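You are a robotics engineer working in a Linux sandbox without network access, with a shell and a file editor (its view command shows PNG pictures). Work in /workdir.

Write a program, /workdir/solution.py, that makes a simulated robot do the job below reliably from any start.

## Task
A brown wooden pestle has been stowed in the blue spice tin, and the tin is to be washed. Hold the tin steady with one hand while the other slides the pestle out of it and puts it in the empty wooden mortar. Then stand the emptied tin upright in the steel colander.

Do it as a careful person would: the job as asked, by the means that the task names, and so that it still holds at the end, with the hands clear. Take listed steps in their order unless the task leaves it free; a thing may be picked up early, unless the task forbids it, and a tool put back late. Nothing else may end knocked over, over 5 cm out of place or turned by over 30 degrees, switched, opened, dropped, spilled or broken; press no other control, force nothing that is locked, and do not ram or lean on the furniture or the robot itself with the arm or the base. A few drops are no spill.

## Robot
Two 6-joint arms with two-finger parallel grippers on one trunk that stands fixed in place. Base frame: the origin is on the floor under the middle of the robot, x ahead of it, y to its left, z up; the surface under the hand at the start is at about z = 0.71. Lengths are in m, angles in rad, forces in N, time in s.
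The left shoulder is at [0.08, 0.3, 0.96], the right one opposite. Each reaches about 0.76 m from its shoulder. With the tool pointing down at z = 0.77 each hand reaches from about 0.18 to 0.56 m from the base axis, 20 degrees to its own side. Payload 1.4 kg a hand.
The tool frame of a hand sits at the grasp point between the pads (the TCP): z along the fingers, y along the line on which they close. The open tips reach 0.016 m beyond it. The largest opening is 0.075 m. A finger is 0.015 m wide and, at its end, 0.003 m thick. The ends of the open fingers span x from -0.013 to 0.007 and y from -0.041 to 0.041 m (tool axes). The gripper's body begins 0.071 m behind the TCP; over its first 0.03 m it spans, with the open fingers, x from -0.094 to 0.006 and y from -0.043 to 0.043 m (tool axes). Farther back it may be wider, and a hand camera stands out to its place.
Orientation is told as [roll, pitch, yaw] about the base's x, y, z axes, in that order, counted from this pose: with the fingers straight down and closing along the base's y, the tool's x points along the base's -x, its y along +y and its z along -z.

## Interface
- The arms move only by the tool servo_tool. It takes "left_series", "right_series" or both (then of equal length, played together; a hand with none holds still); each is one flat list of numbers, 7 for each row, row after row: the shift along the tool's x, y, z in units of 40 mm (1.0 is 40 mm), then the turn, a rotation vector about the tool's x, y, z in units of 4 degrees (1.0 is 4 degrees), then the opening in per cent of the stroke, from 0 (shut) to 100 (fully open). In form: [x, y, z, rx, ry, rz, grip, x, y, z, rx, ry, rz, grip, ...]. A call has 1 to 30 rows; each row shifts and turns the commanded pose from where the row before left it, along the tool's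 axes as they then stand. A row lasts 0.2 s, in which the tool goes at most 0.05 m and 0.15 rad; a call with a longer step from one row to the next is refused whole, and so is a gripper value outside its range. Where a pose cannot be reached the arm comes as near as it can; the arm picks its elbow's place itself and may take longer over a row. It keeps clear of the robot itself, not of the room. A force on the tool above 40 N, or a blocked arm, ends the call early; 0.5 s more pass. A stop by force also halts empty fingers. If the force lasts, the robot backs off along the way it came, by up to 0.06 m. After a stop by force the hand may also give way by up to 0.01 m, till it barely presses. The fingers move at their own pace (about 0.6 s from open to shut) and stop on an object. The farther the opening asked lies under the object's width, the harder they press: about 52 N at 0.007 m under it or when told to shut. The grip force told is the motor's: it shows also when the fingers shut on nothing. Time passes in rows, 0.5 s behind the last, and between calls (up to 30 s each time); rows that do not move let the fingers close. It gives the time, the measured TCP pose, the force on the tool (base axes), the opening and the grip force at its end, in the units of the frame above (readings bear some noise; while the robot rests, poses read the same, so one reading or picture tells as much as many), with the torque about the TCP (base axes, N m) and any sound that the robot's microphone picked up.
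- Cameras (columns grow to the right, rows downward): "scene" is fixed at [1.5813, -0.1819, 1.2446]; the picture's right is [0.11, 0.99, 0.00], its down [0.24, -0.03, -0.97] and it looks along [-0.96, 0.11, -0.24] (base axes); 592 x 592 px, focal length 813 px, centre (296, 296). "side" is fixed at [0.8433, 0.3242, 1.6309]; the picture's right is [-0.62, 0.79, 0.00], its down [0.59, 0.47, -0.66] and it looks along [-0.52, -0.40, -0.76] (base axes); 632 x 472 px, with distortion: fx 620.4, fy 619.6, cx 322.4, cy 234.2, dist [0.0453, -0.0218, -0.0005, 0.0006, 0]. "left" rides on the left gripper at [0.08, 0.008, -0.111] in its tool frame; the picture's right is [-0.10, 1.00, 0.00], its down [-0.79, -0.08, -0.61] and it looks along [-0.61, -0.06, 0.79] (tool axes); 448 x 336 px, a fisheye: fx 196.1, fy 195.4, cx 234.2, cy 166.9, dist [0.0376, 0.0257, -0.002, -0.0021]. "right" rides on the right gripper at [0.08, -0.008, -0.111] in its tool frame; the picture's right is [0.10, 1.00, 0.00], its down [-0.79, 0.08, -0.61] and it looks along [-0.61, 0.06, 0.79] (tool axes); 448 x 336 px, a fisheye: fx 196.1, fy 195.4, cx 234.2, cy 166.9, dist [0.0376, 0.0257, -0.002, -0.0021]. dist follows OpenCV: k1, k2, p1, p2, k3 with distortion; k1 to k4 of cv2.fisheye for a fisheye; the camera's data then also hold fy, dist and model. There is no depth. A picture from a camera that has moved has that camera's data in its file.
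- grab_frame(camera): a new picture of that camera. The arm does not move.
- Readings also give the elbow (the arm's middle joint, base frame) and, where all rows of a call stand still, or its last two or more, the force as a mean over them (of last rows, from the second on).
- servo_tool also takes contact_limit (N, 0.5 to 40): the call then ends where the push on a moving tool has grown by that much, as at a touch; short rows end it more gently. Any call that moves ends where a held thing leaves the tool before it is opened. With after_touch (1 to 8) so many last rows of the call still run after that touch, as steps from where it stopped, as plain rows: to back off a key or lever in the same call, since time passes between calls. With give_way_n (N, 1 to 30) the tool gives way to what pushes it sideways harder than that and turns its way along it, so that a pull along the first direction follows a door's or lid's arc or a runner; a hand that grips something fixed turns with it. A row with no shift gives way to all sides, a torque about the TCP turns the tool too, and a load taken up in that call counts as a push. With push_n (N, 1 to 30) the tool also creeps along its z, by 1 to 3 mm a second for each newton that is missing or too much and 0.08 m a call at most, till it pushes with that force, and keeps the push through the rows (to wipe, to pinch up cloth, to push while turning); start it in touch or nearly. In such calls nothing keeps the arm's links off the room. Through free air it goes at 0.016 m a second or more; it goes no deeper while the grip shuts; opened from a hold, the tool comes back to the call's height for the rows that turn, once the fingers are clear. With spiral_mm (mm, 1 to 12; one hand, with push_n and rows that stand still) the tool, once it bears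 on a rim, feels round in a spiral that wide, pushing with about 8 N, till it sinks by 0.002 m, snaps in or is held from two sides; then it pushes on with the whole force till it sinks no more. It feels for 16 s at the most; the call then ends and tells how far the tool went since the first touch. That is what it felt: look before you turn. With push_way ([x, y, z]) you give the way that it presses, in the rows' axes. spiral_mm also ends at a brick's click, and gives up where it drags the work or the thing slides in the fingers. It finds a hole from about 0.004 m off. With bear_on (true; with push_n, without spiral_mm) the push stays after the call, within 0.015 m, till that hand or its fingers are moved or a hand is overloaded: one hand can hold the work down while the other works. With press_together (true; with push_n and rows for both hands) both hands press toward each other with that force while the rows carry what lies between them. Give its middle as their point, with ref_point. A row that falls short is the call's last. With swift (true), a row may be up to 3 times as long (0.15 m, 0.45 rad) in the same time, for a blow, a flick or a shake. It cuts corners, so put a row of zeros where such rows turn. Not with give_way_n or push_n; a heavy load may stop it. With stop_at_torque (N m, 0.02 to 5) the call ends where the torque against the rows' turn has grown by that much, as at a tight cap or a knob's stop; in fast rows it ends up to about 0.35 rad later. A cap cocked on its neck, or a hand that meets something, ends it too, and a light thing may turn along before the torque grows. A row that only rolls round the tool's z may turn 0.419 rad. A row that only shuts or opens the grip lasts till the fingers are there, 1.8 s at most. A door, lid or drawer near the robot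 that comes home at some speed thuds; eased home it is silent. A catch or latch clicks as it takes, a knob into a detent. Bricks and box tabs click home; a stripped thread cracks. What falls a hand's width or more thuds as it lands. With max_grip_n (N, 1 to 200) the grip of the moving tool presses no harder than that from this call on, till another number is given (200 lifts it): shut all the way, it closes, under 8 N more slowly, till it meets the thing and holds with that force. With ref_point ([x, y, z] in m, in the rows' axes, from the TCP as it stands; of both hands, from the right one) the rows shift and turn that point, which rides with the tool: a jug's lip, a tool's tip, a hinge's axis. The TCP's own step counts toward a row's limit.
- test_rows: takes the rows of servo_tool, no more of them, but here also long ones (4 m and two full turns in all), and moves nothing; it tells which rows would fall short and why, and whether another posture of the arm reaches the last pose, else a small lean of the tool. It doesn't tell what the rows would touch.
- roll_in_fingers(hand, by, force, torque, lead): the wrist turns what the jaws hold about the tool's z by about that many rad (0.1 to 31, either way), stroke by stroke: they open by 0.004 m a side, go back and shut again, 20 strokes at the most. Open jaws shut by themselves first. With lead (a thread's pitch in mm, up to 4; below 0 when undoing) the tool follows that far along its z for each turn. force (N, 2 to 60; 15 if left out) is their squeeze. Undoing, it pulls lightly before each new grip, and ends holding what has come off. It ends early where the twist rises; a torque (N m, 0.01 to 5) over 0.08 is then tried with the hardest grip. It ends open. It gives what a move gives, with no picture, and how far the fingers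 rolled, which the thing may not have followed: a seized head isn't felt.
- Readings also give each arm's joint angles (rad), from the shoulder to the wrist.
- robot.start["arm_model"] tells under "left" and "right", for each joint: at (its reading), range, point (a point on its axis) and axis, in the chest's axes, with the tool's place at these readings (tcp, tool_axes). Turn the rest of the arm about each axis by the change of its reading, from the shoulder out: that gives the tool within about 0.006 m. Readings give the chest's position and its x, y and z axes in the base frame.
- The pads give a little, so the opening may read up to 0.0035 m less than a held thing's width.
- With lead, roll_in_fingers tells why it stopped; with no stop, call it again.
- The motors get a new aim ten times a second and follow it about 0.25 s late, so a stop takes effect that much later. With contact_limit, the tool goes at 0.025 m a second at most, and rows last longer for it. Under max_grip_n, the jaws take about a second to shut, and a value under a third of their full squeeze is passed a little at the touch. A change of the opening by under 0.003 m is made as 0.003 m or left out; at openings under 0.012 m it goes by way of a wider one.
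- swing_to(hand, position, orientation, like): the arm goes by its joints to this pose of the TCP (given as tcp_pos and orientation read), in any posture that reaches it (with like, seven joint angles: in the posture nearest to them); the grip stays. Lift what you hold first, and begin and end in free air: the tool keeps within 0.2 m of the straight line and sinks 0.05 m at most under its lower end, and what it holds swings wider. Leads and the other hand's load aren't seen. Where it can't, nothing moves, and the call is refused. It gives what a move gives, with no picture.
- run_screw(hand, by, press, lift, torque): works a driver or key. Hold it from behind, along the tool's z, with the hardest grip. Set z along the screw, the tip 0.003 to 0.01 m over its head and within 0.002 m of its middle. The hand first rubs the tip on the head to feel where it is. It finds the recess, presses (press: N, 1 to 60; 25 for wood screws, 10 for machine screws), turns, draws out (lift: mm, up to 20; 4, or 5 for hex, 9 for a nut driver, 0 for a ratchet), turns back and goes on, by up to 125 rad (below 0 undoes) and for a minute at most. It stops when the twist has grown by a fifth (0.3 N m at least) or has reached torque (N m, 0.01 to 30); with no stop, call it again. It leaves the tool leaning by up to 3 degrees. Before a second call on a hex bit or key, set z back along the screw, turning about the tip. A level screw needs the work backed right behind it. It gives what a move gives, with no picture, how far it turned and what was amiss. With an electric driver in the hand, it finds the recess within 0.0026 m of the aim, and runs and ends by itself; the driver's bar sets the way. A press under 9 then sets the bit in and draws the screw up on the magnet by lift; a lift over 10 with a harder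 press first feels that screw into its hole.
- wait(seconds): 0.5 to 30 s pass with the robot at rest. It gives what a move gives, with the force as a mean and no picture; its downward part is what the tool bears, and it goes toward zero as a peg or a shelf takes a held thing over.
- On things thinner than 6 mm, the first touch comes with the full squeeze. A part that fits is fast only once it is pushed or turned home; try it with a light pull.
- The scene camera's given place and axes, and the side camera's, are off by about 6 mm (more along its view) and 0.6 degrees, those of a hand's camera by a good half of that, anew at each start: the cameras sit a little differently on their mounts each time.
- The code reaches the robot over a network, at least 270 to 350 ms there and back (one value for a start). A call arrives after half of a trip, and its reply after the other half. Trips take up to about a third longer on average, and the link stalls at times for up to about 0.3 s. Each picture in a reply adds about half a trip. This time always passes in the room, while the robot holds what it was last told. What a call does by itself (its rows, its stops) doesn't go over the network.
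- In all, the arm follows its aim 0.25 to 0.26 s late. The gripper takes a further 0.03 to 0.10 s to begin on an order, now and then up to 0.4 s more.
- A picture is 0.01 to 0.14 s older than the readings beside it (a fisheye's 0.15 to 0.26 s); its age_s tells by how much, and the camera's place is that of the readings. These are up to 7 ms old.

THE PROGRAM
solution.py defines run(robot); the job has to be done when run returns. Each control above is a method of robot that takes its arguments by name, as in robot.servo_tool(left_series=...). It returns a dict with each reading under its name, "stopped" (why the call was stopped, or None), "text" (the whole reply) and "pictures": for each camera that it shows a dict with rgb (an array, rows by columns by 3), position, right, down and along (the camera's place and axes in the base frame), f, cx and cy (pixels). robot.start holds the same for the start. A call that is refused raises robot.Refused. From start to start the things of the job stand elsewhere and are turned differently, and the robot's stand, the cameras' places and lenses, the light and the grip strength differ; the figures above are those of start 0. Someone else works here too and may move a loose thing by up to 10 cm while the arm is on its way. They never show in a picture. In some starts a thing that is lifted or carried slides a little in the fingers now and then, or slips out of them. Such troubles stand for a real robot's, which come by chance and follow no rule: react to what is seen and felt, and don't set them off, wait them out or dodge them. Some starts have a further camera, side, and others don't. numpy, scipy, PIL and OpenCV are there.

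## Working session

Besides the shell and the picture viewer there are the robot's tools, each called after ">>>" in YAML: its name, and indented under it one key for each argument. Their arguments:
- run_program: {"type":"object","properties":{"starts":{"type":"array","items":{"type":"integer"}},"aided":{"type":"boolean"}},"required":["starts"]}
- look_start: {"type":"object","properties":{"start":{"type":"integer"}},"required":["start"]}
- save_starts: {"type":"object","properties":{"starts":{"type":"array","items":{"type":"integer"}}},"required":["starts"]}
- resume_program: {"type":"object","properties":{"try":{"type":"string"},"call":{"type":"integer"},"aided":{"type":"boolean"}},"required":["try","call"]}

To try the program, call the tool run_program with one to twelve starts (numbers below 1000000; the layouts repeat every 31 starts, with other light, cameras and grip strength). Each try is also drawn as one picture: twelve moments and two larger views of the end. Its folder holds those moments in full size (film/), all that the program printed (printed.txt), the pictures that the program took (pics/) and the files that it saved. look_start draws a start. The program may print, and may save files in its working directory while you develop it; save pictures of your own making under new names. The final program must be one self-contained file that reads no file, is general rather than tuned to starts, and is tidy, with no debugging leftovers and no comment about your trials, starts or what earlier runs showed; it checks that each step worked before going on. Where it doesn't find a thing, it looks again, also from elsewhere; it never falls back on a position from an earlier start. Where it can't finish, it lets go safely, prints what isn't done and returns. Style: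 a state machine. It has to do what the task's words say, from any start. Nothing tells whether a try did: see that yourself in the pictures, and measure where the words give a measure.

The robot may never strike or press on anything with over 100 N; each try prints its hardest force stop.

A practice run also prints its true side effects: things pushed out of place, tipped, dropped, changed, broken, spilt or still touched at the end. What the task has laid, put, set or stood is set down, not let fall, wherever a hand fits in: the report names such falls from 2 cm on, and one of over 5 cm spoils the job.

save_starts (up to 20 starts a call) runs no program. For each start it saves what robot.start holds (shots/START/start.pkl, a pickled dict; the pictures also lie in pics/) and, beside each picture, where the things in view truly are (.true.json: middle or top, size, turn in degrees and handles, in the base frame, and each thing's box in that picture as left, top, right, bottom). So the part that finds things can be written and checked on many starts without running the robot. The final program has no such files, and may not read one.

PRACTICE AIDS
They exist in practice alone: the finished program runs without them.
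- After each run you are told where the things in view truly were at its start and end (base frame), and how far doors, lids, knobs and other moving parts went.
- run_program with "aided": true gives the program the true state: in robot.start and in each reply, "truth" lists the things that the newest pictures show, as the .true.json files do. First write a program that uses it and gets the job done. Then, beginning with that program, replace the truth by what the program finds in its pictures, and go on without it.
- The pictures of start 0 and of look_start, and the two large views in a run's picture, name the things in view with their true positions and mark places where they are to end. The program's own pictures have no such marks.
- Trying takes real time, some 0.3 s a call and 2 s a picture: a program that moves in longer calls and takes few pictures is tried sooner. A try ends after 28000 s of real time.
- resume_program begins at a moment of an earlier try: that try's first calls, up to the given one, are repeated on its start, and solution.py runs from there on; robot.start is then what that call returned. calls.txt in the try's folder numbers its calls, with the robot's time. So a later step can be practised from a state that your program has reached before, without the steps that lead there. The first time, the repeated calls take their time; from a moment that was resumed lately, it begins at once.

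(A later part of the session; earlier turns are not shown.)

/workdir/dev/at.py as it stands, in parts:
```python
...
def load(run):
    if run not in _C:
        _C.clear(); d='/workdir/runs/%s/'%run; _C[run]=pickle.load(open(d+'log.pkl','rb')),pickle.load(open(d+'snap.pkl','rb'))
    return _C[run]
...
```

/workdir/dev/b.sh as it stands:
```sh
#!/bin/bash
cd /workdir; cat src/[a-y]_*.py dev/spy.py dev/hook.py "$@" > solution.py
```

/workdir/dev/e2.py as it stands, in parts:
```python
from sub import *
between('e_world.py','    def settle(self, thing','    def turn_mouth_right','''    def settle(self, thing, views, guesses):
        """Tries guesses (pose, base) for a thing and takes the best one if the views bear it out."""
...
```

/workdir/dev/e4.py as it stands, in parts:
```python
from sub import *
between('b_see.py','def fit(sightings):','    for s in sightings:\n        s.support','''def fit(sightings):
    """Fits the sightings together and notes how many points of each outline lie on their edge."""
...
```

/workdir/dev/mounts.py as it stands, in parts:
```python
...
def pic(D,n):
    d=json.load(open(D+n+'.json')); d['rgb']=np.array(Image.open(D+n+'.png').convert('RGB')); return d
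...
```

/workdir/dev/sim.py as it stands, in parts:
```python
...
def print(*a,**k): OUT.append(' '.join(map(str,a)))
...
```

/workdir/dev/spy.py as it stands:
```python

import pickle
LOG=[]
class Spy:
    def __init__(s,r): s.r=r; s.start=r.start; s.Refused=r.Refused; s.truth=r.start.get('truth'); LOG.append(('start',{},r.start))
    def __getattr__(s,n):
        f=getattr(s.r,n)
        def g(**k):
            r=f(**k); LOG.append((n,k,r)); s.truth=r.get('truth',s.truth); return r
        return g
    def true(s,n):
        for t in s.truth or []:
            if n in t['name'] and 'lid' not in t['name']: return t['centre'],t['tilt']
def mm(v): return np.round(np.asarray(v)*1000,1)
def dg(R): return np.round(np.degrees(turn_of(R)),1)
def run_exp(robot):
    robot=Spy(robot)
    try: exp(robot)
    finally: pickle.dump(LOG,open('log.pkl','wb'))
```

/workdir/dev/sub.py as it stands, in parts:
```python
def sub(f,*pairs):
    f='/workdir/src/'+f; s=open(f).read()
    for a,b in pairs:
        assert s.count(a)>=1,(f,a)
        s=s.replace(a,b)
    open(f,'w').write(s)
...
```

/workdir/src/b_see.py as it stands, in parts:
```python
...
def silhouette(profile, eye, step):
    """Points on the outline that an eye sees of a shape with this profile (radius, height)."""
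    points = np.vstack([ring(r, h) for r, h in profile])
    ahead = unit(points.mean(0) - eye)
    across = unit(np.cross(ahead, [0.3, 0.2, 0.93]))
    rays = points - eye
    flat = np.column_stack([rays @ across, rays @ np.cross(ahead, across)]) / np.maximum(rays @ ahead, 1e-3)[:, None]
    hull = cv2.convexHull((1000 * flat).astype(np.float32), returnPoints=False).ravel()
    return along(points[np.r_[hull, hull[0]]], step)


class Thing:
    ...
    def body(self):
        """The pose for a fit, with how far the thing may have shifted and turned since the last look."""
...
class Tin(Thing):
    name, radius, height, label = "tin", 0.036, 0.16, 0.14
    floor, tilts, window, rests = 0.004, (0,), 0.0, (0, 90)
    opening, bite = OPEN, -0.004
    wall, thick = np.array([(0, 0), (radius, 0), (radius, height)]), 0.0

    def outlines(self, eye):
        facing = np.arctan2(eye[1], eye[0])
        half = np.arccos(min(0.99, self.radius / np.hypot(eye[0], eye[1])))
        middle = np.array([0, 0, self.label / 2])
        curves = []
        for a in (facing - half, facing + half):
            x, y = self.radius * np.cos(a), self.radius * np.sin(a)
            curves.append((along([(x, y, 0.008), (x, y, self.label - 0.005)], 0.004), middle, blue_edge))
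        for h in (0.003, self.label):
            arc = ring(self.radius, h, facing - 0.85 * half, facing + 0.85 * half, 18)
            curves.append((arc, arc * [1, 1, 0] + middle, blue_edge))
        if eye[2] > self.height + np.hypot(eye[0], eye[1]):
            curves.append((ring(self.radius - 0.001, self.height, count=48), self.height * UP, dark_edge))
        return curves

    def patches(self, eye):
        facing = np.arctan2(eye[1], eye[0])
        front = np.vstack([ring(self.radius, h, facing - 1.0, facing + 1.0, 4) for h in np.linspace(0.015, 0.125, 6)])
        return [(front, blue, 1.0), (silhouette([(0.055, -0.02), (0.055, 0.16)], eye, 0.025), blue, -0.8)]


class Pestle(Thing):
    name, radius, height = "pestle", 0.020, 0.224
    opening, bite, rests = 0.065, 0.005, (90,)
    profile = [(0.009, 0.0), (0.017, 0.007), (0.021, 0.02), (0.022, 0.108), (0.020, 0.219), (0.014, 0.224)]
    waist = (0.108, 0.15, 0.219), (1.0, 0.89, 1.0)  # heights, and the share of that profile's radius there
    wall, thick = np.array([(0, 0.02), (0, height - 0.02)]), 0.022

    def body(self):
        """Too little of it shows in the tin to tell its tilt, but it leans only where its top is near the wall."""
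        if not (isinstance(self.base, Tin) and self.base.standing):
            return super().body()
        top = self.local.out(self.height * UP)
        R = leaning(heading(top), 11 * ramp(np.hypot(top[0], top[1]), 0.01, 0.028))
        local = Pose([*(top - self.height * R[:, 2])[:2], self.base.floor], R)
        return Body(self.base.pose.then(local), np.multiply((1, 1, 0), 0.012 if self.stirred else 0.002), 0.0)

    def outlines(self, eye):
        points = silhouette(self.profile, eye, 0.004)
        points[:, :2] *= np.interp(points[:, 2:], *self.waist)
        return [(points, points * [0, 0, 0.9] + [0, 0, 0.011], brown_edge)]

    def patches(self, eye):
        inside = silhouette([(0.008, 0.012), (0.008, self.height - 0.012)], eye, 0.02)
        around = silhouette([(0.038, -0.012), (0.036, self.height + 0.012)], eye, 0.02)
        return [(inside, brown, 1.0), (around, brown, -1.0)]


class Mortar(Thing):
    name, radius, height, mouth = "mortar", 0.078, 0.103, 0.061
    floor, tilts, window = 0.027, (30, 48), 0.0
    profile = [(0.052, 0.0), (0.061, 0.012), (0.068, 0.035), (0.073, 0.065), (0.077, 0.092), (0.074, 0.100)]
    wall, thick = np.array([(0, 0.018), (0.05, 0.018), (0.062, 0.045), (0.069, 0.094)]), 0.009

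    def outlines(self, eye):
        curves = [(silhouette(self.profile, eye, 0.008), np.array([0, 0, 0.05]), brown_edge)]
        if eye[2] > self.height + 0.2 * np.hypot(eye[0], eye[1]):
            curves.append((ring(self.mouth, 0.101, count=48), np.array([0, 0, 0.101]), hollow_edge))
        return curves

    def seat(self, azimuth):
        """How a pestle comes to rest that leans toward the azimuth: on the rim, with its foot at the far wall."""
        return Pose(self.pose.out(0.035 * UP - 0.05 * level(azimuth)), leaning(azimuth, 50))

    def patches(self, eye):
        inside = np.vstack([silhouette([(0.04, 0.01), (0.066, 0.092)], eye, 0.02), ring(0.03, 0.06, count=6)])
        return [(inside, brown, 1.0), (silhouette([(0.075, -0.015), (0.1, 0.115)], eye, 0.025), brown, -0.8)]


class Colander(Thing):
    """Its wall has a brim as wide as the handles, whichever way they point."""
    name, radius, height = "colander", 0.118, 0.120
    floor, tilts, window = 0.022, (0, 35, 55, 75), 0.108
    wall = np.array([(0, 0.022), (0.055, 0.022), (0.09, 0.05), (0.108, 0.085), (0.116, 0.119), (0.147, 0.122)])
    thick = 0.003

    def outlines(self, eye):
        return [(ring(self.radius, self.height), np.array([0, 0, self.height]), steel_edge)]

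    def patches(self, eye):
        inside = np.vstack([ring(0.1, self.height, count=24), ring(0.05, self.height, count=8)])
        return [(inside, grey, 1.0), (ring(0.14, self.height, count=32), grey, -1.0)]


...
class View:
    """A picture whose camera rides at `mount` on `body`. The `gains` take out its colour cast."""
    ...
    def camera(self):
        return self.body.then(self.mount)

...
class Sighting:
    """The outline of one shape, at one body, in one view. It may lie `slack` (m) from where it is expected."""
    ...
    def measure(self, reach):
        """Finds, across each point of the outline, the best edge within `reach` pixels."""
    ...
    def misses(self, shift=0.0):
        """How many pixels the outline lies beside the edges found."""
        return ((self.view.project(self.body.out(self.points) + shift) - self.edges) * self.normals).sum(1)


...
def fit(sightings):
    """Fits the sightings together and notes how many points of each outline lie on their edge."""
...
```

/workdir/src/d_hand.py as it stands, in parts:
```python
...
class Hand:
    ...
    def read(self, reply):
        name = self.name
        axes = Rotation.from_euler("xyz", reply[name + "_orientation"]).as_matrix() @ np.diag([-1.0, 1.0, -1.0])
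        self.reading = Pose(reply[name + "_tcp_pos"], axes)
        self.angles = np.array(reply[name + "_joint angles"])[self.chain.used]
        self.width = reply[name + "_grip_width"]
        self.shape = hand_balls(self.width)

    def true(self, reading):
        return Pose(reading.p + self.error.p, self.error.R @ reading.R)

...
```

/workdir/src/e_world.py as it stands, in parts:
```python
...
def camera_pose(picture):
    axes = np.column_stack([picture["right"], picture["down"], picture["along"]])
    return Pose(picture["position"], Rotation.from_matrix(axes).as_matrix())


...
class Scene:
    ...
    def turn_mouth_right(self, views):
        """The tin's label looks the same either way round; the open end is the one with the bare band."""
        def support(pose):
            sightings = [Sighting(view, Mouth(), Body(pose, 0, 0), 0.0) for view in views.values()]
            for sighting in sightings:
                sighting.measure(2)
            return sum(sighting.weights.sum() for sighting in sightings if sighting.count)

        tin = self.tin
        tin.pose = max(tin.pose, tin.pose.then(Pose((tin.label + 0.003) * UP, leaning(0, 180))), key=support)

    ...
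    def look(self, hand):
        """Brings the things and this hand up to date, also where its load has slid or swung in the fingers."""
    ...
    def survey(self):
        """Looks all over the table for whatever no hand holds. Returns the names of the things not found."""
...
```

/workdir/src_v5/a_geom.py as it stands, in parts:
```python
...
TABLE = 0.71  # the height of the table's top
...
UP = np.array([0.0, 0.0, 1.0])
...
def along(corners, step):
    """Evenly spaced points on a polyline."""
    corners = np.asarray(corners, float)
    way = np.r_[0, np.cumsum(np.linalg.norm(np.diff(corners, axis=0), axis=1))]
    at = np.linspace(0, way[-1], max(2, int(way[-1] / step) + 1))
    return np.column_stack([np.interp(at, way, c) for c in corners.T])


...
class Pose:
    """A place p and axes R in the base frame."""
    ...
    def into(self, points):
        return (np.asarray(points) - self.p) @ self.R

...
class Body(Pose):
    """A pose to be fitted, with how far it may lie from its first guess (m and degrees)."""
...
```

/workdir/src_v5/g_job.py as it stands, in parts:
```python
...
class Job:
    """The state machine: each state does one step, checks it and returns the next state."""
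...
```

View /workdir/dev/m1.png

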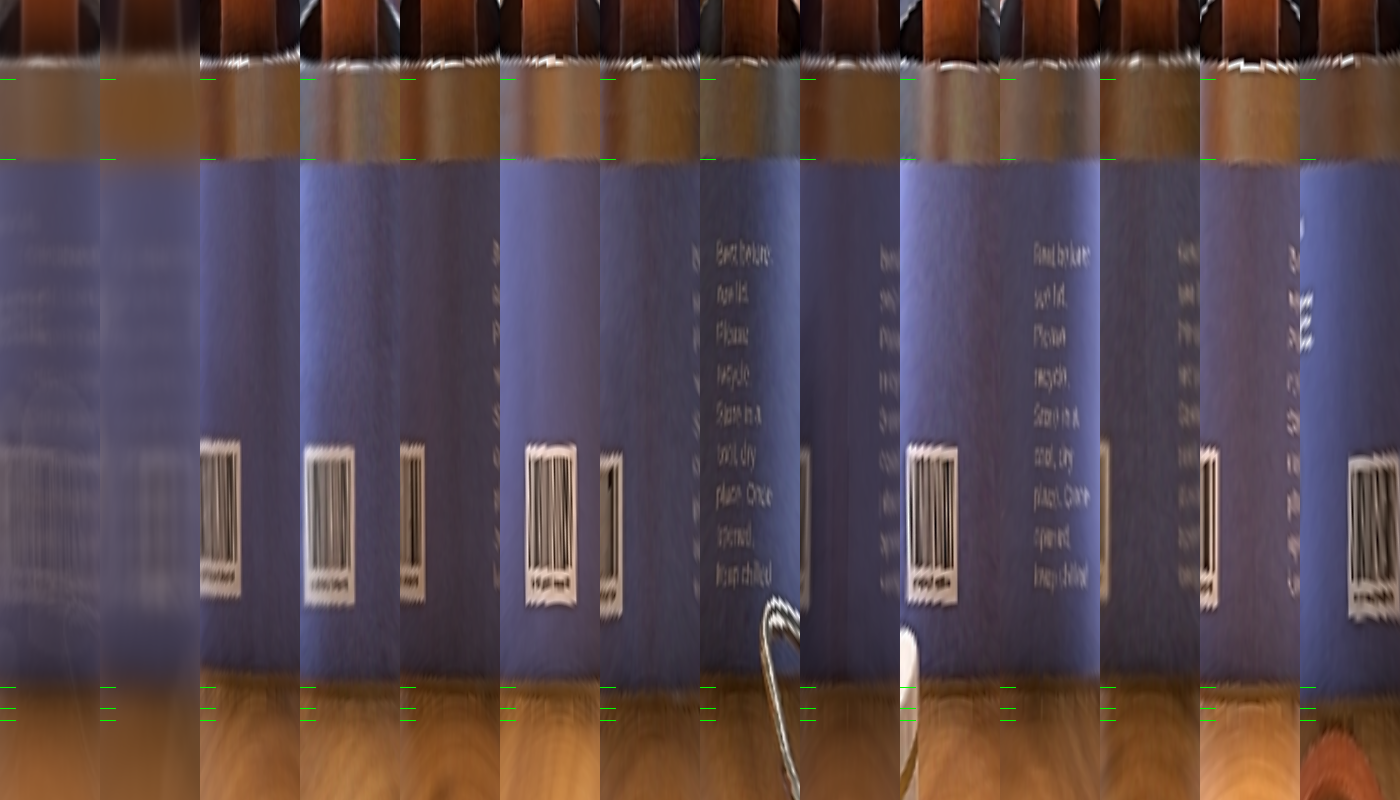

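```bash
cd /workdir/dev; grep -n "label" ../src/*.py; python - <<'E'
import json,glob
f=glob.glob('/workdir/shots/0/**/*scene.true.json',recursive=True)[0]
for x in json.load(open(f)): 
    if x['name'] in('anise tin','wooden pestle','wooden mortar','colander'): print(x)
E
cat > resid.py <<'E'
from mounts import *
O=Pose(np.zeros(3)); acc={}; seen={}
NAMES={'tin':'anise tin','pestle':'wooden pestle','mortar':'wooden mortar','colander':'colander'}
for D in sorted(glob.glob('/workdir/shots/*/pics/')):
    for c in('scene','side'):
        f=[x for x in sorted(glob.glob(D+'*_%s.json'%c)) if 'true' not in x]
        p=pic(D,os.path.basename(f[0])[:-5]); T={x['name']:x for x in json.load(open(glob.glob(os.path.dirname(D[:-1])+'/**/*%s.true.json'%c,recursive=True)[0]))}
        v=View(p,Body(camera_pose(p),0.006,0.5),O); m,co=Mortar(),Colander(); ti=Tin(m,co); pe=Pestle(ti,m,co); S=[]
        if not all(n in T for n in NAMES.values()): continue
        for t in(m,co,ti,pe):
            t.pose=Pose([*T[NAMES[t.name]]['centre'][:2],TABLE+(0.004 if t is pe else 0)]); S.append(Sighting(v,t,Body(t.pose,0,0),0.01))
        fit(S)
        for s in S:
            seen.setdefault(s.shape.name,[]).append(s.support/max(1,s.count)); s.measure(5)
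            if not s.count: continue
            mis=-s.misses()/s.scale*1000; e=s.body.into(v.camera.p); a=np.abs((np.degrees(np.arctan2(s.points[:,1],s.points[:,0])-np.arctan2(e[1],e[0]))+180)%360-180)
            for P,x,w,aa in zip(s.points,mis,s.weights,a):
                if w>0.5: acc.setdefault((s.shape.name,int(round(P[2]*100)),'in' if s.shape.name=='mortar' and P[2]>0.1005 else '','near' if aa<55 else 'far' if aa>125 else 'side'),[]).append(x)
for k in sorted(acc):
    if len(acc[k])>40: print(k,len(acc[k]),np.round(np.percentile(acc[k],[25,50,75]),1))
print({k:round(float(np.median(v)),2) for k,v in seen.items()})
E
python resid.py | tail -1
python - <<'E'
from sub import *
sub('b_see.py',('"tin", 0.036, 0.16, 0.14','"tin", 0.036, 0.16, (0.005, 0.136)'),
('middle = np.array([0, 0, self.label / 2])','middle = np.mean(self.label) * UP'),
('along([(x, y, 0.008), (x, y, self.label - 0.005)], 0.004)','along([(x, y, h) for h in self.label], 0.004)[1:-1]'),
('for h in (0.003, self.label):','for h in self.label:'))
sub('e_world.py',('(tin.label + 0.003) * UP','sum(tin.label) * UP'))
E
python resid.py
```

```text
../src/b_see.py:168:    name, radius, height, label = "tin", 0.036, 0.16, 0.14
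../src/b_see.py:176:        middle = np.array([0, 0, self.label / 2])
../src/b_see.py:180:            curves.append((along([(x, y, 0.008), (x, y, self.label - 0.005)], 0.004), middle, blue_edge))
../src/b_see.py:181:        for h in (0.003, self.label):
../src/e_world.py:129:        """The tin's label looks the same either way round; the open end is the one with the bare band."""
../src/e_world.py:137:        tin.pose = max(tin.pose, tin.pose.then(Pose((tin.label + 0.003) * UP, leaning(0, 180))), key=support)Traceback (most recent call last):
  File "<stdin>", line 4, in <module>
TypeError: string indices must be integers, not 'str'
Traceback (most recent call last):
  File "/workdir/dev/resid.py", line 7, in <module>
    p=pic(D,os.path.basename(f[0])[:-5]); T={x['name']:x for x in json.load(open(glob.glob(os.path.dirname(D[:-1])+'/**/*%s.true.json'%c,recursive=True)[0]))}
                                             ~^^^^^^^^
TypeError: string indices must be integers, not 'str'
Traceback (most recent call last):
  File "/workdir/dev/resid.py", line 7, in <module>
    p=pic(D,os.path.basename(f[0])[:-5]); T={x['name']:x for x in json.load(open(glob.glob(os.path.dirname(D[:-1])+'/**/*%s.true.json'%c,recursive=True)[0]))}
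                                             ~^^^^^^^^
TypeError: string indices must be integers, not 'str'
```

```bash
cd /workdir/dev; sed -i "s/recursive=True)\[0\]))}/recursive=True)[0]))['things']}/" resid.py; python - <<'E'
import json,glob
f=glob.glob('/workdir/shots/0/**/*scene.true.json',recursive=True)[0]
for x in json.load(open(f))['things']: 
    if x['name'] in('anise tin','wooden pestle','wooden mortar','colander'): print(x)
E
SRC=/workdir/src_v5 python resid.py | grep -E "tin"; python resid.py
```

```text
{'name': 'anise tin', 'centre': [0.54, -0.045, 0.79], 'size': [0.072, 0.072, 0.16], 'yaw': -90.0, 'tilt': 0, 'foot_top_z': [0.71, 0.87], 'box': [285, 369, 338, 495]}
{'name': 'wooden pestle', 'centre': [0.54, -0.045, 0.826], 'size': [0.046, 0.045, 0.224], 'yaw': -90.0, 'tilt': 0, 'foot_top_z': [0.714, 0.938], 'box': [296, 326, 328, 385]}
{'name': 'wooden mortar', 'centre': [0.514, -0.242, 0.761], 'size': [0.156, 0.152, 0.103], 'yaw': 46.0, 'tilt': 0, 'foot_top_z': [0.71, 0.813], 'box': [110, 394, 225, 499]}
{'name': 'colander', 'centre': [0.443, 0.179, 0.772], 'size': [0.3, 0.236, 0.125], 'yaw': -178.0, 'tilt': 0, 'foot_top_z': [0.71, 0.835], 'handles': [[0.296, 0.173, 0.831], [0.59, 0.185, 0.831]], 'box': [371, 344, 532, 466]}
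('tin', 0, '', 'near') 867 [-1.3 -1.  -0.6]
('tin', 0, '', 'side') 236 [-0.9 -0.6 -0.3]
('tin', 1, '', 'side') 245 [-0.3  0.   0.3]
('tin', 2, '', 'side') 342 [-0.4 -0.   0.3]
('tin', 3, '', 'side') 227 [-0.6 -0.1  0.2]
('tin', 4, '', 'side') 373 [-0.8 -0.2  0.1]
('tin', 5, '', 'side') 268 [-0.9 -0.1  0.1]
('tin', 6, '', 'side') 281 [-0.5 -0.1  0.2]
('tin', 7, '', 'side') 445 [-0.2  0.1  0.3]
('tin', 8, '', 'side') 298 [-0.2  0.1  0.3]
('tin', 9, '', 'side') 439 [-0.2  0.   0.3]
('tin', 10, '', 'side') 296 [-0.1  0.1  0.4]
('tin', 11, '', 'side') 393 [-0.1  0.2  0.6]
('tin', 12, '', 'side') 178 [-0.1  0.2  0.7]
('tin', 13, '', 'side') 64 [0.1 0.5 0.9]
('tin', 14, '', 'near') 983 [-5.4 -3.9 -2.6]
('tin', 16, '', 'side') 104 [-1.9 -1.4 -0.6]
{'mortar': 0.62, 'colander': 0.56, 'tin': 0.57, 'pestle': 0.66}
('colander', 12, '', 'far') 919 [0.3 1.7 3.3]
('colander', 12, '', 'near') 1573 [-0.6 -0.   0.6]
('colander', 12, '', 'side') 1408 [0.4 1.3 2.6]
('mortar', 0, '', 'near') 538 [-1.6 -0.1  1.1]
('mortar', 0, '', 'side') 66 [-0.7  0.8  1.2]
('mortar', 1, '', 'near') 434 [1.3 2.3 3.2]
('mortar', 1, '', 'side') 295 [2.2 3.1 4.1]
('mortar', 2, '', 'side') 149 [3.  3.8 4.8]
('mortar', 3, '', 'side') 177 [2.3 3.2 4.4]
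('mortar', 4, '', 'side') 338 [1.6 2.6 3.7]
('mortar', 5, '', 'side') 166 [0.8 2.3 3.4]
('mortar', 6, '', 'side') 207 [-2.7  0.2  1.8]
('mortar', 7, '', 'side') 185 [-2.6 -0.9  0.1]
('mortar', 8, '', 'side') 181 [-2.  -0.9  0.3]
('mortar', 9, '', 'side') 818 [-0.9  0.6  2.1]
('mortar', 10, '', 'far') 1253 [-0.8  1.2  2.9]
('mortar', 10, '', 'side') 493 [-0.2  1.7  3.3]
('mortar', 10, 'in', 'far') 1071 [0.9 2.3 3.5]
('mortar', 10, 'in', 'near') 1112 [-0.2  0.4  1.4]
('mortar', 10, 'in', 'side') 1413 [0.6 1.7 3. ]
('pestle', 17, '', 'side') 294 [0.2 0.8 1.3]
('pestle', 18, '', 'side') 375 [0.2 0.7 1.2]
('pestle', 19, '', 'side') 363 [0.  0.6 1.1]
('pestle', 20, '', 'side') 370 [-0.   0.6  1.3]
('pestle', 21, '', 'side') 364 [-0.6  0.6  1.2]
('pestle', 22, '', 'far') 525 [-4.4 -2.3 -0.9]
('pestle', 22, '', 'side') 724 [-4.6 -2.4 -0.4]
('tin', 0, '', 'near') 879 [-0.4 -0.1  0.2]
('tin', 0, '', 'side') 236 [-0.4 -0.1  0.2]
('tin', 1, '', 'side') 246 [-0.4  0.   0.3]
('tin', 2, '', 'side') 226 [-0.5 -0.1  0.2]
('tin', 3, '', 'side') 341 [-0.6 -0.2  0.2]
('tin', 4, '', 'side') 249 [-0.8 -0.2  0.1]
('tin', 5, '', 'side') 394 [-0.9 -0.2  0.1]
('tin', 6, '', 'side') 285 [-0.5 -0.1  0.2]
('tin', 7, '', 'side') 441 [-0.3  0.   0.3]
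('tin', 8, '', 'side') 296 [-0.2  0.   0.3]
('tin', 9, '', 'side') 289 [-0.3  0.   0.3]
('tin', 10, '', 'side') 441 [-0.2  0.1  0.4]
('tin', 11, '', 'side') 265 [-0.2  0.2  0.5]
('tin', 12, '', 'side') 290 [-0.1  0.3  0.7]
('tin', 13, '', 'side') 57 [0.  0.6 1. ]
('tin', 14, '', 'near') 1085 [-1.  -0.5 -0.1]
('tin', 14, '', 'side') 84 [-0.6  0.1  0.5]
('tin', 16, '', 'side') 92 [-1.7 -1.2 -0. ]
{'mortar': 0.62, 'colander': 0.55, 'tin': 0.68, 'pestle': 0.66}
```

```bash
cd /workdir/dev; python - <<'E'
from sub import *
sub('b_see.py',
('''    return along(points[np.r_[hull, hull[0]]], step)
''','''    outline = along(points[np.r_[hull, hull[0]]], step)
    radii = np.interp(outline[:, 2:], *np.transpose(profile)[::-1])
    outline[:, :2] *= np.minimum(1.0, radii / np.linalg.norm(outline[:, :2], axis=1, keepdims=True))
    return outline
'''),
('''    profile = [(0.009, 0.0), (0.017, 0.007), (0.021, 0.02), (0.022, 0.108), (0.020, 0.219), (0.014, 0.224)]
    waist = (0.108, 0.15, 0.219), (1.0, 0.89, 1.0)  # heights, and the share of that profile's radius there
''','''    profile = [(0.009, 0.0), (0.017, 0.007), (0.021, 0.02), (0.022, 0.108), (0.019, 0.15), (0.0205, 0.212),
               (0.018, 0.219), (0.011, 0.223)]
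'''),
('''        points[:, :2] *= np.interp(points[:, 2:], *self.waist)
''',''),
('''    profile = [(0.052, 0.0), (0.061, 0.012), (0.068, 0.035), (0.073, 0.065), (0.077, 0.092), (0.074, 0.100)]
''','''    profile = [(0.052, 0.0), (0.063, 0.011), (0.069, 0.025), (0.073, 0.045), (0.074, 0.08), (0.078, 0.092),
               (0.075, 0.101)]
'''),
('"mortar", 0.078, 0.103, 0.061','"mortar", 0.078, 0.103, 0.062'),
('"colander", 0.118, 0.120','"colander", 0.119, 0.121'))
E
python resid.py | grep -v "'tin',"
```

```text
('colander', 12, '', 'far') 938 [-0.   0.9  2.1]
('colander', 12, '', 'near') 1568 [-0.6 -0.1  0.4]
('colander', 12, '', 'side') 1436 [0.1 0.7 1.6]
('mortar', 0, '', 'near') 331 [-2.8 -0.4  0.1]
('mortar', 1, '', 'near') 605 [0.2 0.5 0.9]
('mortar', 1, '', 'side') 215 [0.3 0.9 1.3]
('mortar', 2, '', 'near') 136 [-0.   0.5  0.8]
('mortar', 2, '', 'side') 373 [-0.2  0.5  1.1]
('mortar', 3, '', 'side') 175 [-0.7 -0.4  0. ]
('mortar', 4, '', 'side') 309 [-0.7 -0.3  0. ]
('mortar', 5, '', 'side') 169 [-3.2 -0.2  0.2]
('mortar', 6, '', 'side') 162 [-3.1 -0.2  0.3]
('mortar', 7, '', 'side') 185 [-1.7 -0.1  0.5]
('mortar', 8, '', 'side') 174 [-0.   0.9  1.6]
('mortar', 9, '', 'side') 717 [-1.6  0.3  1.2]
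('mortar', 10, '', 'side') 77 [0.6 2.1 2.7]
('mortar', 10, 'in', 'far') 2351 [-0.5  0.8  1.7]
('mortar', 10, 'in', 'near') 1110 [-0.3  0.4  1. ]
('mortar', 10, 'in', 'side') 1880 [0.2 1.  1.8]
('pestle', 17, '', 'side') 300 [0.  0.6 1.2]
('pestle', 18, '', 'side') 368 [-0.1  0.4  0.9]
('pestle', 19, '', 'side') 367 [-0.4  0.3  0.7]
('pestle', 20, '', 'side') 370 [-0.5  0.2  0.8]
('pestle', 21, '', 'side') 559 [-1.3  0.1  0.8]
('pestle', 22, '', 'far') 562 [-3.1 -0.7  0.5]
('pestle', 22, '', 'side') 495 [-2.7 -0.9  0.7]
{'mortar': 0.85, 'colander': 0.63, 'tin': 0.7, 'pestle': 0.78}
```

```bash
cd /workdir/dev; cat refit2.py; echo ----; cat surv0.py; echo ----; cat qa.py; echo ---; cat inject.py; for i in 1 2 3 4; do echo "-- inj$i"; cat inj$i.py; done; ls -d ../runs/*/snap.pkl | sed 's/.*runs.//; s/_start.*//' | uniq -c
```

```text
import pickle,numpy as np
r=pickle.load(open('r1.pkl','rb'))+pickle.load(open('r2.pkl','rb')); A=np.array([x[2] for x in r]); print(A.shape); print(A.mean(0).round(3))
best=A.max(1,keepdims=True); print(((best-A)>0.07).sum(0))
for x in r:
    a=np.array(x[2]); 
    if (a.max(0)-a.min(0)).max()>0.1: k=(a.max(0)-a.min(0)).argmax(); print(x[0],x[1],k,a[:,k].round(2))
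----
from lib import *
def spots(x0=.25,x1=.9,y0=-.6,y1=.6,st=.01):
    X,Y=np.meshgrid(np.arange(x0,x1,st),np.arange(y0,y1,st)); return np.c_[X.ravel(),Y.ravel(),np.full(X.size,TABLE)]
ims=[];E=[]
for s in range(40):
    d,th=start(s); t0=time.time()
    chest=Pose(d['chest position'],np.transpose(d['chest axes']))
    B=[]
    for h in HANDS:
        ch=Chain(d['arm_model'][h],chest); B+=[ch.balls(ch.rest),placed(hand_balls(),rpose(d,h))]
    B=np.vstack(B); V=[]
    for n,c in d['pictures'].items():
        if n in HANDS:
            tool=rpose(d,n); m=Body(tool.inverse().then(cpose(c)),0.003,0.4)
            fit([Sighting(View(c,m,Pose([0,0,0])),Fingers(),Body(Pose([0,0,0]),0,0))],0.008)
            v=View(c,Body(tool,0.005,2.5),m)
        else: v=View(c,Body(cpose(c),0.006,0.5),Pose([0,0,0]))
        v.hide_behind(B); V.append(v)
    S=[];o=f'{s:2d}';bs=[]
    for sh,n in((Tin(),'anise tin'),(Mortar(),'wooden mortar'),(Colander(),'colander')):
        p,sc=search(V,sh,spots()); tr=np.array(th[n]['centre'][:2]); o+=f' {np.round((p[:2]-tr)*1000)} {sc:.2f}'
        b=Body(Pose(p),[.03,.03,0],0); bs.append((b,tr)); S+=[Sighting(v,sh,b) for v in V]
    fit(S,0.02)
    o+=' |'+''.join(f' {np.round((b.p[:2]-tr)*1000)}' for b,tr in bs); E.append([b.p[:2]-tr for b,tr in bs])
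    for v,n in zip(V,d['pictures']):
        if n in HANDS: o+=f' {n[0]} {np.round((v.body.p-v.body.guess.p)*1000)}{np.degrees(turn_of(v.body.R@v.body.guess.R.T)).round(1)}'
    print(o,round(time.time()-t0,1))
    if s in(0,6,21): ims+=[draw(v,S,1) for v in V]
print(np.std(E,0).round(4),np.mean(E,0).round(4))
mont(ims,4,450,'/workdir/dev/m1.png')
----
# quality summary of dev-build runs
import sys,glob,re,pickle,numpy as np
for d in sorted(glob.glob('/workdir/runs/%s*/'%sys.argv[1])):
    T=open(d+'trace.txt').read(); L=pickle.load(open(d+'log.pkl','rb'))
    st=[s for s in re.findall(r'STATE (\w+)',T) if s!='survey']
    nominal=['hold_tin','grip_pestle','draw_pestle','place_pestle','take_tin','place_tin','finish']
    C={}; holding=None
    for k,a,r in L:
        for x in r.get('truth') or []: C.setdefault(x['name'],[]).append(x['centre'])
    mv={n[-6:]:round(1000*np.abs(np.array(C[n])-C[n][0]).max()) for n in('wooden mortar','colander')}
    m=re.search(r'STATE place_pestle #(\d+)',T); n=int(m[1]) if m else len(L)
    tin=np.array([x['centre']+[x['tilt']] for k,a,r in L[:n] for x in r.get('truth') or [] if x['name']=='anise tin'])
    F=max(np.linalg.norm(r[h+'_wrist_force']) for k,a,r in L for h in('left','right') if h+'_wrist_force' in r)
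    print(d.split('/')[-2][4:],mv,'tin moved',np.round(1000*np.abs(tin-tin[0]).max(0)[:3]),'tilt',tin[:,3].max(),'F%.0f'%F,'widths',re.findall(r'took ([\d.]+)',T),'' if st==nominal else ' '.join(s for s in st))
---

# development only: let the thing fall at a chosen moment
STATE=['']
for _n in ('draw_pestle','place_pestle','place_tin','take_tin','bring_tin','fetch_pestle','recover','survey'):
    def _w(n,f):
        def g(self):
            STATE[0]=n; return f(self)
        g.__name__=n; setattr(Job,n,g)
    _w(_n,getattr(Job,_n))
def layout():
    c=[x for x in LOG[0][2]['truth'] if x['name']=='wooden mortar'][0]['centre']
    return min(LAYOUTS,key=lambda k:np.hypot(LAYOUTS[k][0]-c[0],LAYOUTS[k][1]-c[1]))
_follow2=Hand.follow
def follow2(self,path,**o):
    inj=INJECT.get(layout())
    if inj and inj[0]==STATE[0] and self.holds and self.holds.carried and len(path)>8:
        INJECT.pop(layout()); n=max(1,int(len(path)*inj[1]))
        st=_follow2(self,path[:n],**o)
        if st: return st
        self.send([row(Pose(np.zeros(3)),min(OPEN,self.width+0.012))]*2); self.send([row(Pose(np.zeros(3)),0.0)]*3)
        print('injected',inj,np.round(self.holds.pose.p,3),self.width); return 'the held thing left the tool'
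    return _follow2(self,path,**o)
Hand.follow=follow2
-- inj1
INJECT={}
-- inj2

# development only: the first time, set the tin down leaning in the colander
LEAN={3:(150,35),6:(60,40),11:(-90,45),13:(0,40),14:(200,50),19:(-30,35),24:(100,55),27:(240,35)}
_pt=Job.place_tin
def pt(self):
    lean=LEAN.pop(layout(),None)
    if not lean: return _pt(self)
    place=self.plan.in_colander(); h=self.left
    self.travel(h,place.pose(place.rise)); self.scene.look(h)
    P=place.pose(0.03); d=level(lean[0])
    self.move(h,P.shifted(-0.075*d+0.035*UP)); self.move(h,P.shifted(-0.06*d+0.012*UP)); self.let_go(h); print('injected lean',lean)
    self.move(h,h.pose.shifted(0.06*(UP-h.pose.axis)))
    return self.recover
pt.__name__='place_tin'; Job.place_tin=pt
-- inj3

# development only: believe a thing to be elsewhere just before the arm sets off
MOVE={12:[('hold_tin','tin',(0.0,0.09)),('place_tin','colander',(0.07,0.07))],
      13:[('hold_tin','tin',(-0.06,-0.05)),('place_pestle','mortar',(0.0,-0.1))],
      15:[('hold_tin','tin',(0.08,0.0)),('place_tin','colander',(0.0,0.1))],
      17:[('place_pestle','mortar',(0.09,-0.03)),('place_tin','colander',(0.09,-0.03))],
      18:[('hold_tin','tin',(-0.03,0.03)),('place_pestle','mortar',(-0.07,0.05))],
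      20:[('hold_tin','tin',(-0.09,0.0)),('place_tin','colander',(-0.03,0.03))],
      22:[('place_pestle','mortar',(-0.03,0.02)),('place_tin','colander',(-0.05,0.08))],
      23:[('hold_tin','tin',(0.0,-0.02)),('take_tin','tin',(-0.03,0.03))]}
def _mv(n):
    f=getattr(Job,n)
    def g(self):
        for m in list(MOVE.get(layout(),[])):
            if m[0]==n:
                MOVE[layout()].remove(m); t=getattr(self,m[1])
                if n=='take_tin': self.withdraw(self.left)
                t.pose=t.pose.shifted(np.r_[m[2],0]); print('injected move',m)
        return f(self)
    g.__name__=n; setattr(Job,n,g)
for _n in ('hold_tin','place_pestle','take_tin','place_tin'): _mv(_n)
-- inj4

# development only: tip the pestle over in the tin instead of drawing it, then refuse one pull
TIP={26:(120,),29:(200,),30:(60,),9:(-60,)}
FORCE=[]
_dp=Job.draw_pestle
def dp(self):
    tip=TIP.pop(layout(),None)
    if not tip: return _dp(self)
    h,p=self.right,self.pestle; tool=p.pose.inverse().then(h.pose)
    goal=Pose(self.tin.pose.out(-0.012*level(tip[0])+0.012*UP),leaning(tip[0],8)@turn(np.cross(p.pose.axis,UP))@p.pose.R)
    self.move(h,h.pose.shifted(0.01*UP),goal.then(tool),pace=0.004); self.let_go(h); p.put(goal,self.tin); FORCE.append(1); print('injected tip',tip)
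    return self.recover
dp.__name__='draw_pestle'; Job.draw_pestle=dp
_pull=Planner.pull
def pull(self):
    if FORCE: FORCE.pop(); return None
    return _pull(self)
Planner.pull=pull
      1 008
      6 009
     12 010
     12 012
     12 013
     12 014
     12 015
     12 016
      3 018
      8 019
      8 020
     12 021
      8 022
      4 023
      8 025
      1 029
```

```bash
cd /workdir/dev; cat > cmp.py <<'E'
from lib import *
NAMES={'tin':'anise tin','pestle':'wooden pestle','mortar':'wooden mortar','colander':'colander'}
res=[];J=[];SE=[]
for d in sorted(glob.glob('/workdir/runs/01[456]*/log.pkl')+glob.glob('/workdir/runs/02[0-9]*/log.pkl')):
    L=pickle.load(open(d,'rb')); st=L[0][2]
    if 'truth' not in st: continue
    T={x['name']:np.array(x['centre']) for x in st['truth']}
    class R:
        start=st; Refused=Exception; q={}
        def grab_frame(s,camera): return s.q[camera]
    r=R(); r.q={c:st for c in st['pictures']}; job=Job(r); sc=job.scene; miss=sc.survey()
    e=[1000*(t.middle-T[NAMES[t.name]])[:2] for t in sc.things]; res.append((e,[t.seen for t in sc.things]))
    if miss or np.abs(e).max()>15: print(d[14:-8],miss,np.round(e))
    h=job.left; errs=[]; i=5
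    while i<len(L):
        n,k,rep=L[i]
        if n=='servo_tool':
            for x in job.hands: x.read(rep)
            if 'left_series' in k and k['left_series'][-1]<1: break
        elif n=='grab_frame':
            r.q[k['camera']]=rep
            if k['camera']=='left' and not(i+1<len(L) and L[i+1][1].get('camera')=='right'):
                sc.look(h); errs.append(h.error.p*1000); SE.append([t.seen for t in sc.things])
        i+=1
    if len(errs)>=4: J.append(np.abs(np.diff(errs[-3:],axis=0)).max(0))
E=np.array([r[0] for r in res]); print(len(E),'rms',np.round(np.sqrt((E**2).mean((0,2))),1),'mean',np.round(E.mean(0),1).tolist(),'rel rms',np.round(np.sqrt(((E-E[:,2:3])**2).mean((0,2))),1))
print('seen',np.round(np.percentile([r[1] for r in res],[0,5,50],axis=0),2).tolist()); print('seen near',np.round(np.percentile(SE,[0,5,50],axis=0),2).tolist())
print('jumps',np.round(np.percentile(J,[50,90,100],axis=0),1).tolist())
E
(SRC=/workdir/src_v5 python cmp.py > /tmp/old.txt 2>&1 &); python cmp.py > /tmp/new.txt 2>&1; sleep 5; echo OLD; cat /tmp/old.txt; echo NEW; cat /tmp/new.txt
```

```text
OLD
77 rms [4.8 4.  4.2 4.1] mean [[-0.2, 0.9], [-0.0, -2.9], [-0.9, -1.3], [-0.4, -0.5]] rel rms [2.3 2.2 0.  1.1]
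seen [[0.52, 0.48, 0.34, 0.41], [0.54, 0.5, 0.37, 0.46], [0.67, 0.64, 0.51, 0.61]]
seen near [[0.33, 0.27, 0.28, 0.25], [0.45, 0.4, 0.44, 0.37], [0.61, 0.54, 0.56, 0.52]]
jumps [[1.0, 1.1, 1.5], [2.8, 2.7, 3.8], [6.3, 4.2, 8.7]]
NEW
77 rms [3.1 3.2 3.2 3. ] mean [[0.1, -0.2], [0.0, -2.3], [-0.2, -1.4], [0.1, -0.9]] rel rms [1.1 1.2 0.  0.8]
seen [[0.6, 0.56, 0.47, 0.46], [0.63, 0.6, 0.51, 0.59], [0.74, 0.68, 0.62, 0.73]]
seen near [[0.36, 0.36, 0.43, 0.35], [0.58, 0.42, 0.52, 0.45], [0.7, 0.56, 0.66, 0.61]]
jumps [[0.8, 0.9, 0.9], [1.9, 2.4, 1.7], [2.6, 3.4, 3.2]]
```

```bash
cd /workdir; echo "INJECT={4:('place_tin',0.25),10:('place_tin',0.35),28:('place_pestle',0.7),5:('place_tin',0.2),14:('place_tin',0.9),29:('place_tin',0.3)}" > dev/inj1.py; bash dev/b.sh dev/layouts.txt dev/inject.py dev/inj1.py; awk 'length>120' src/*.py | wc -l; python -c "import ast;ast.parse(open('solution.py').read())"
```

```text
0
```

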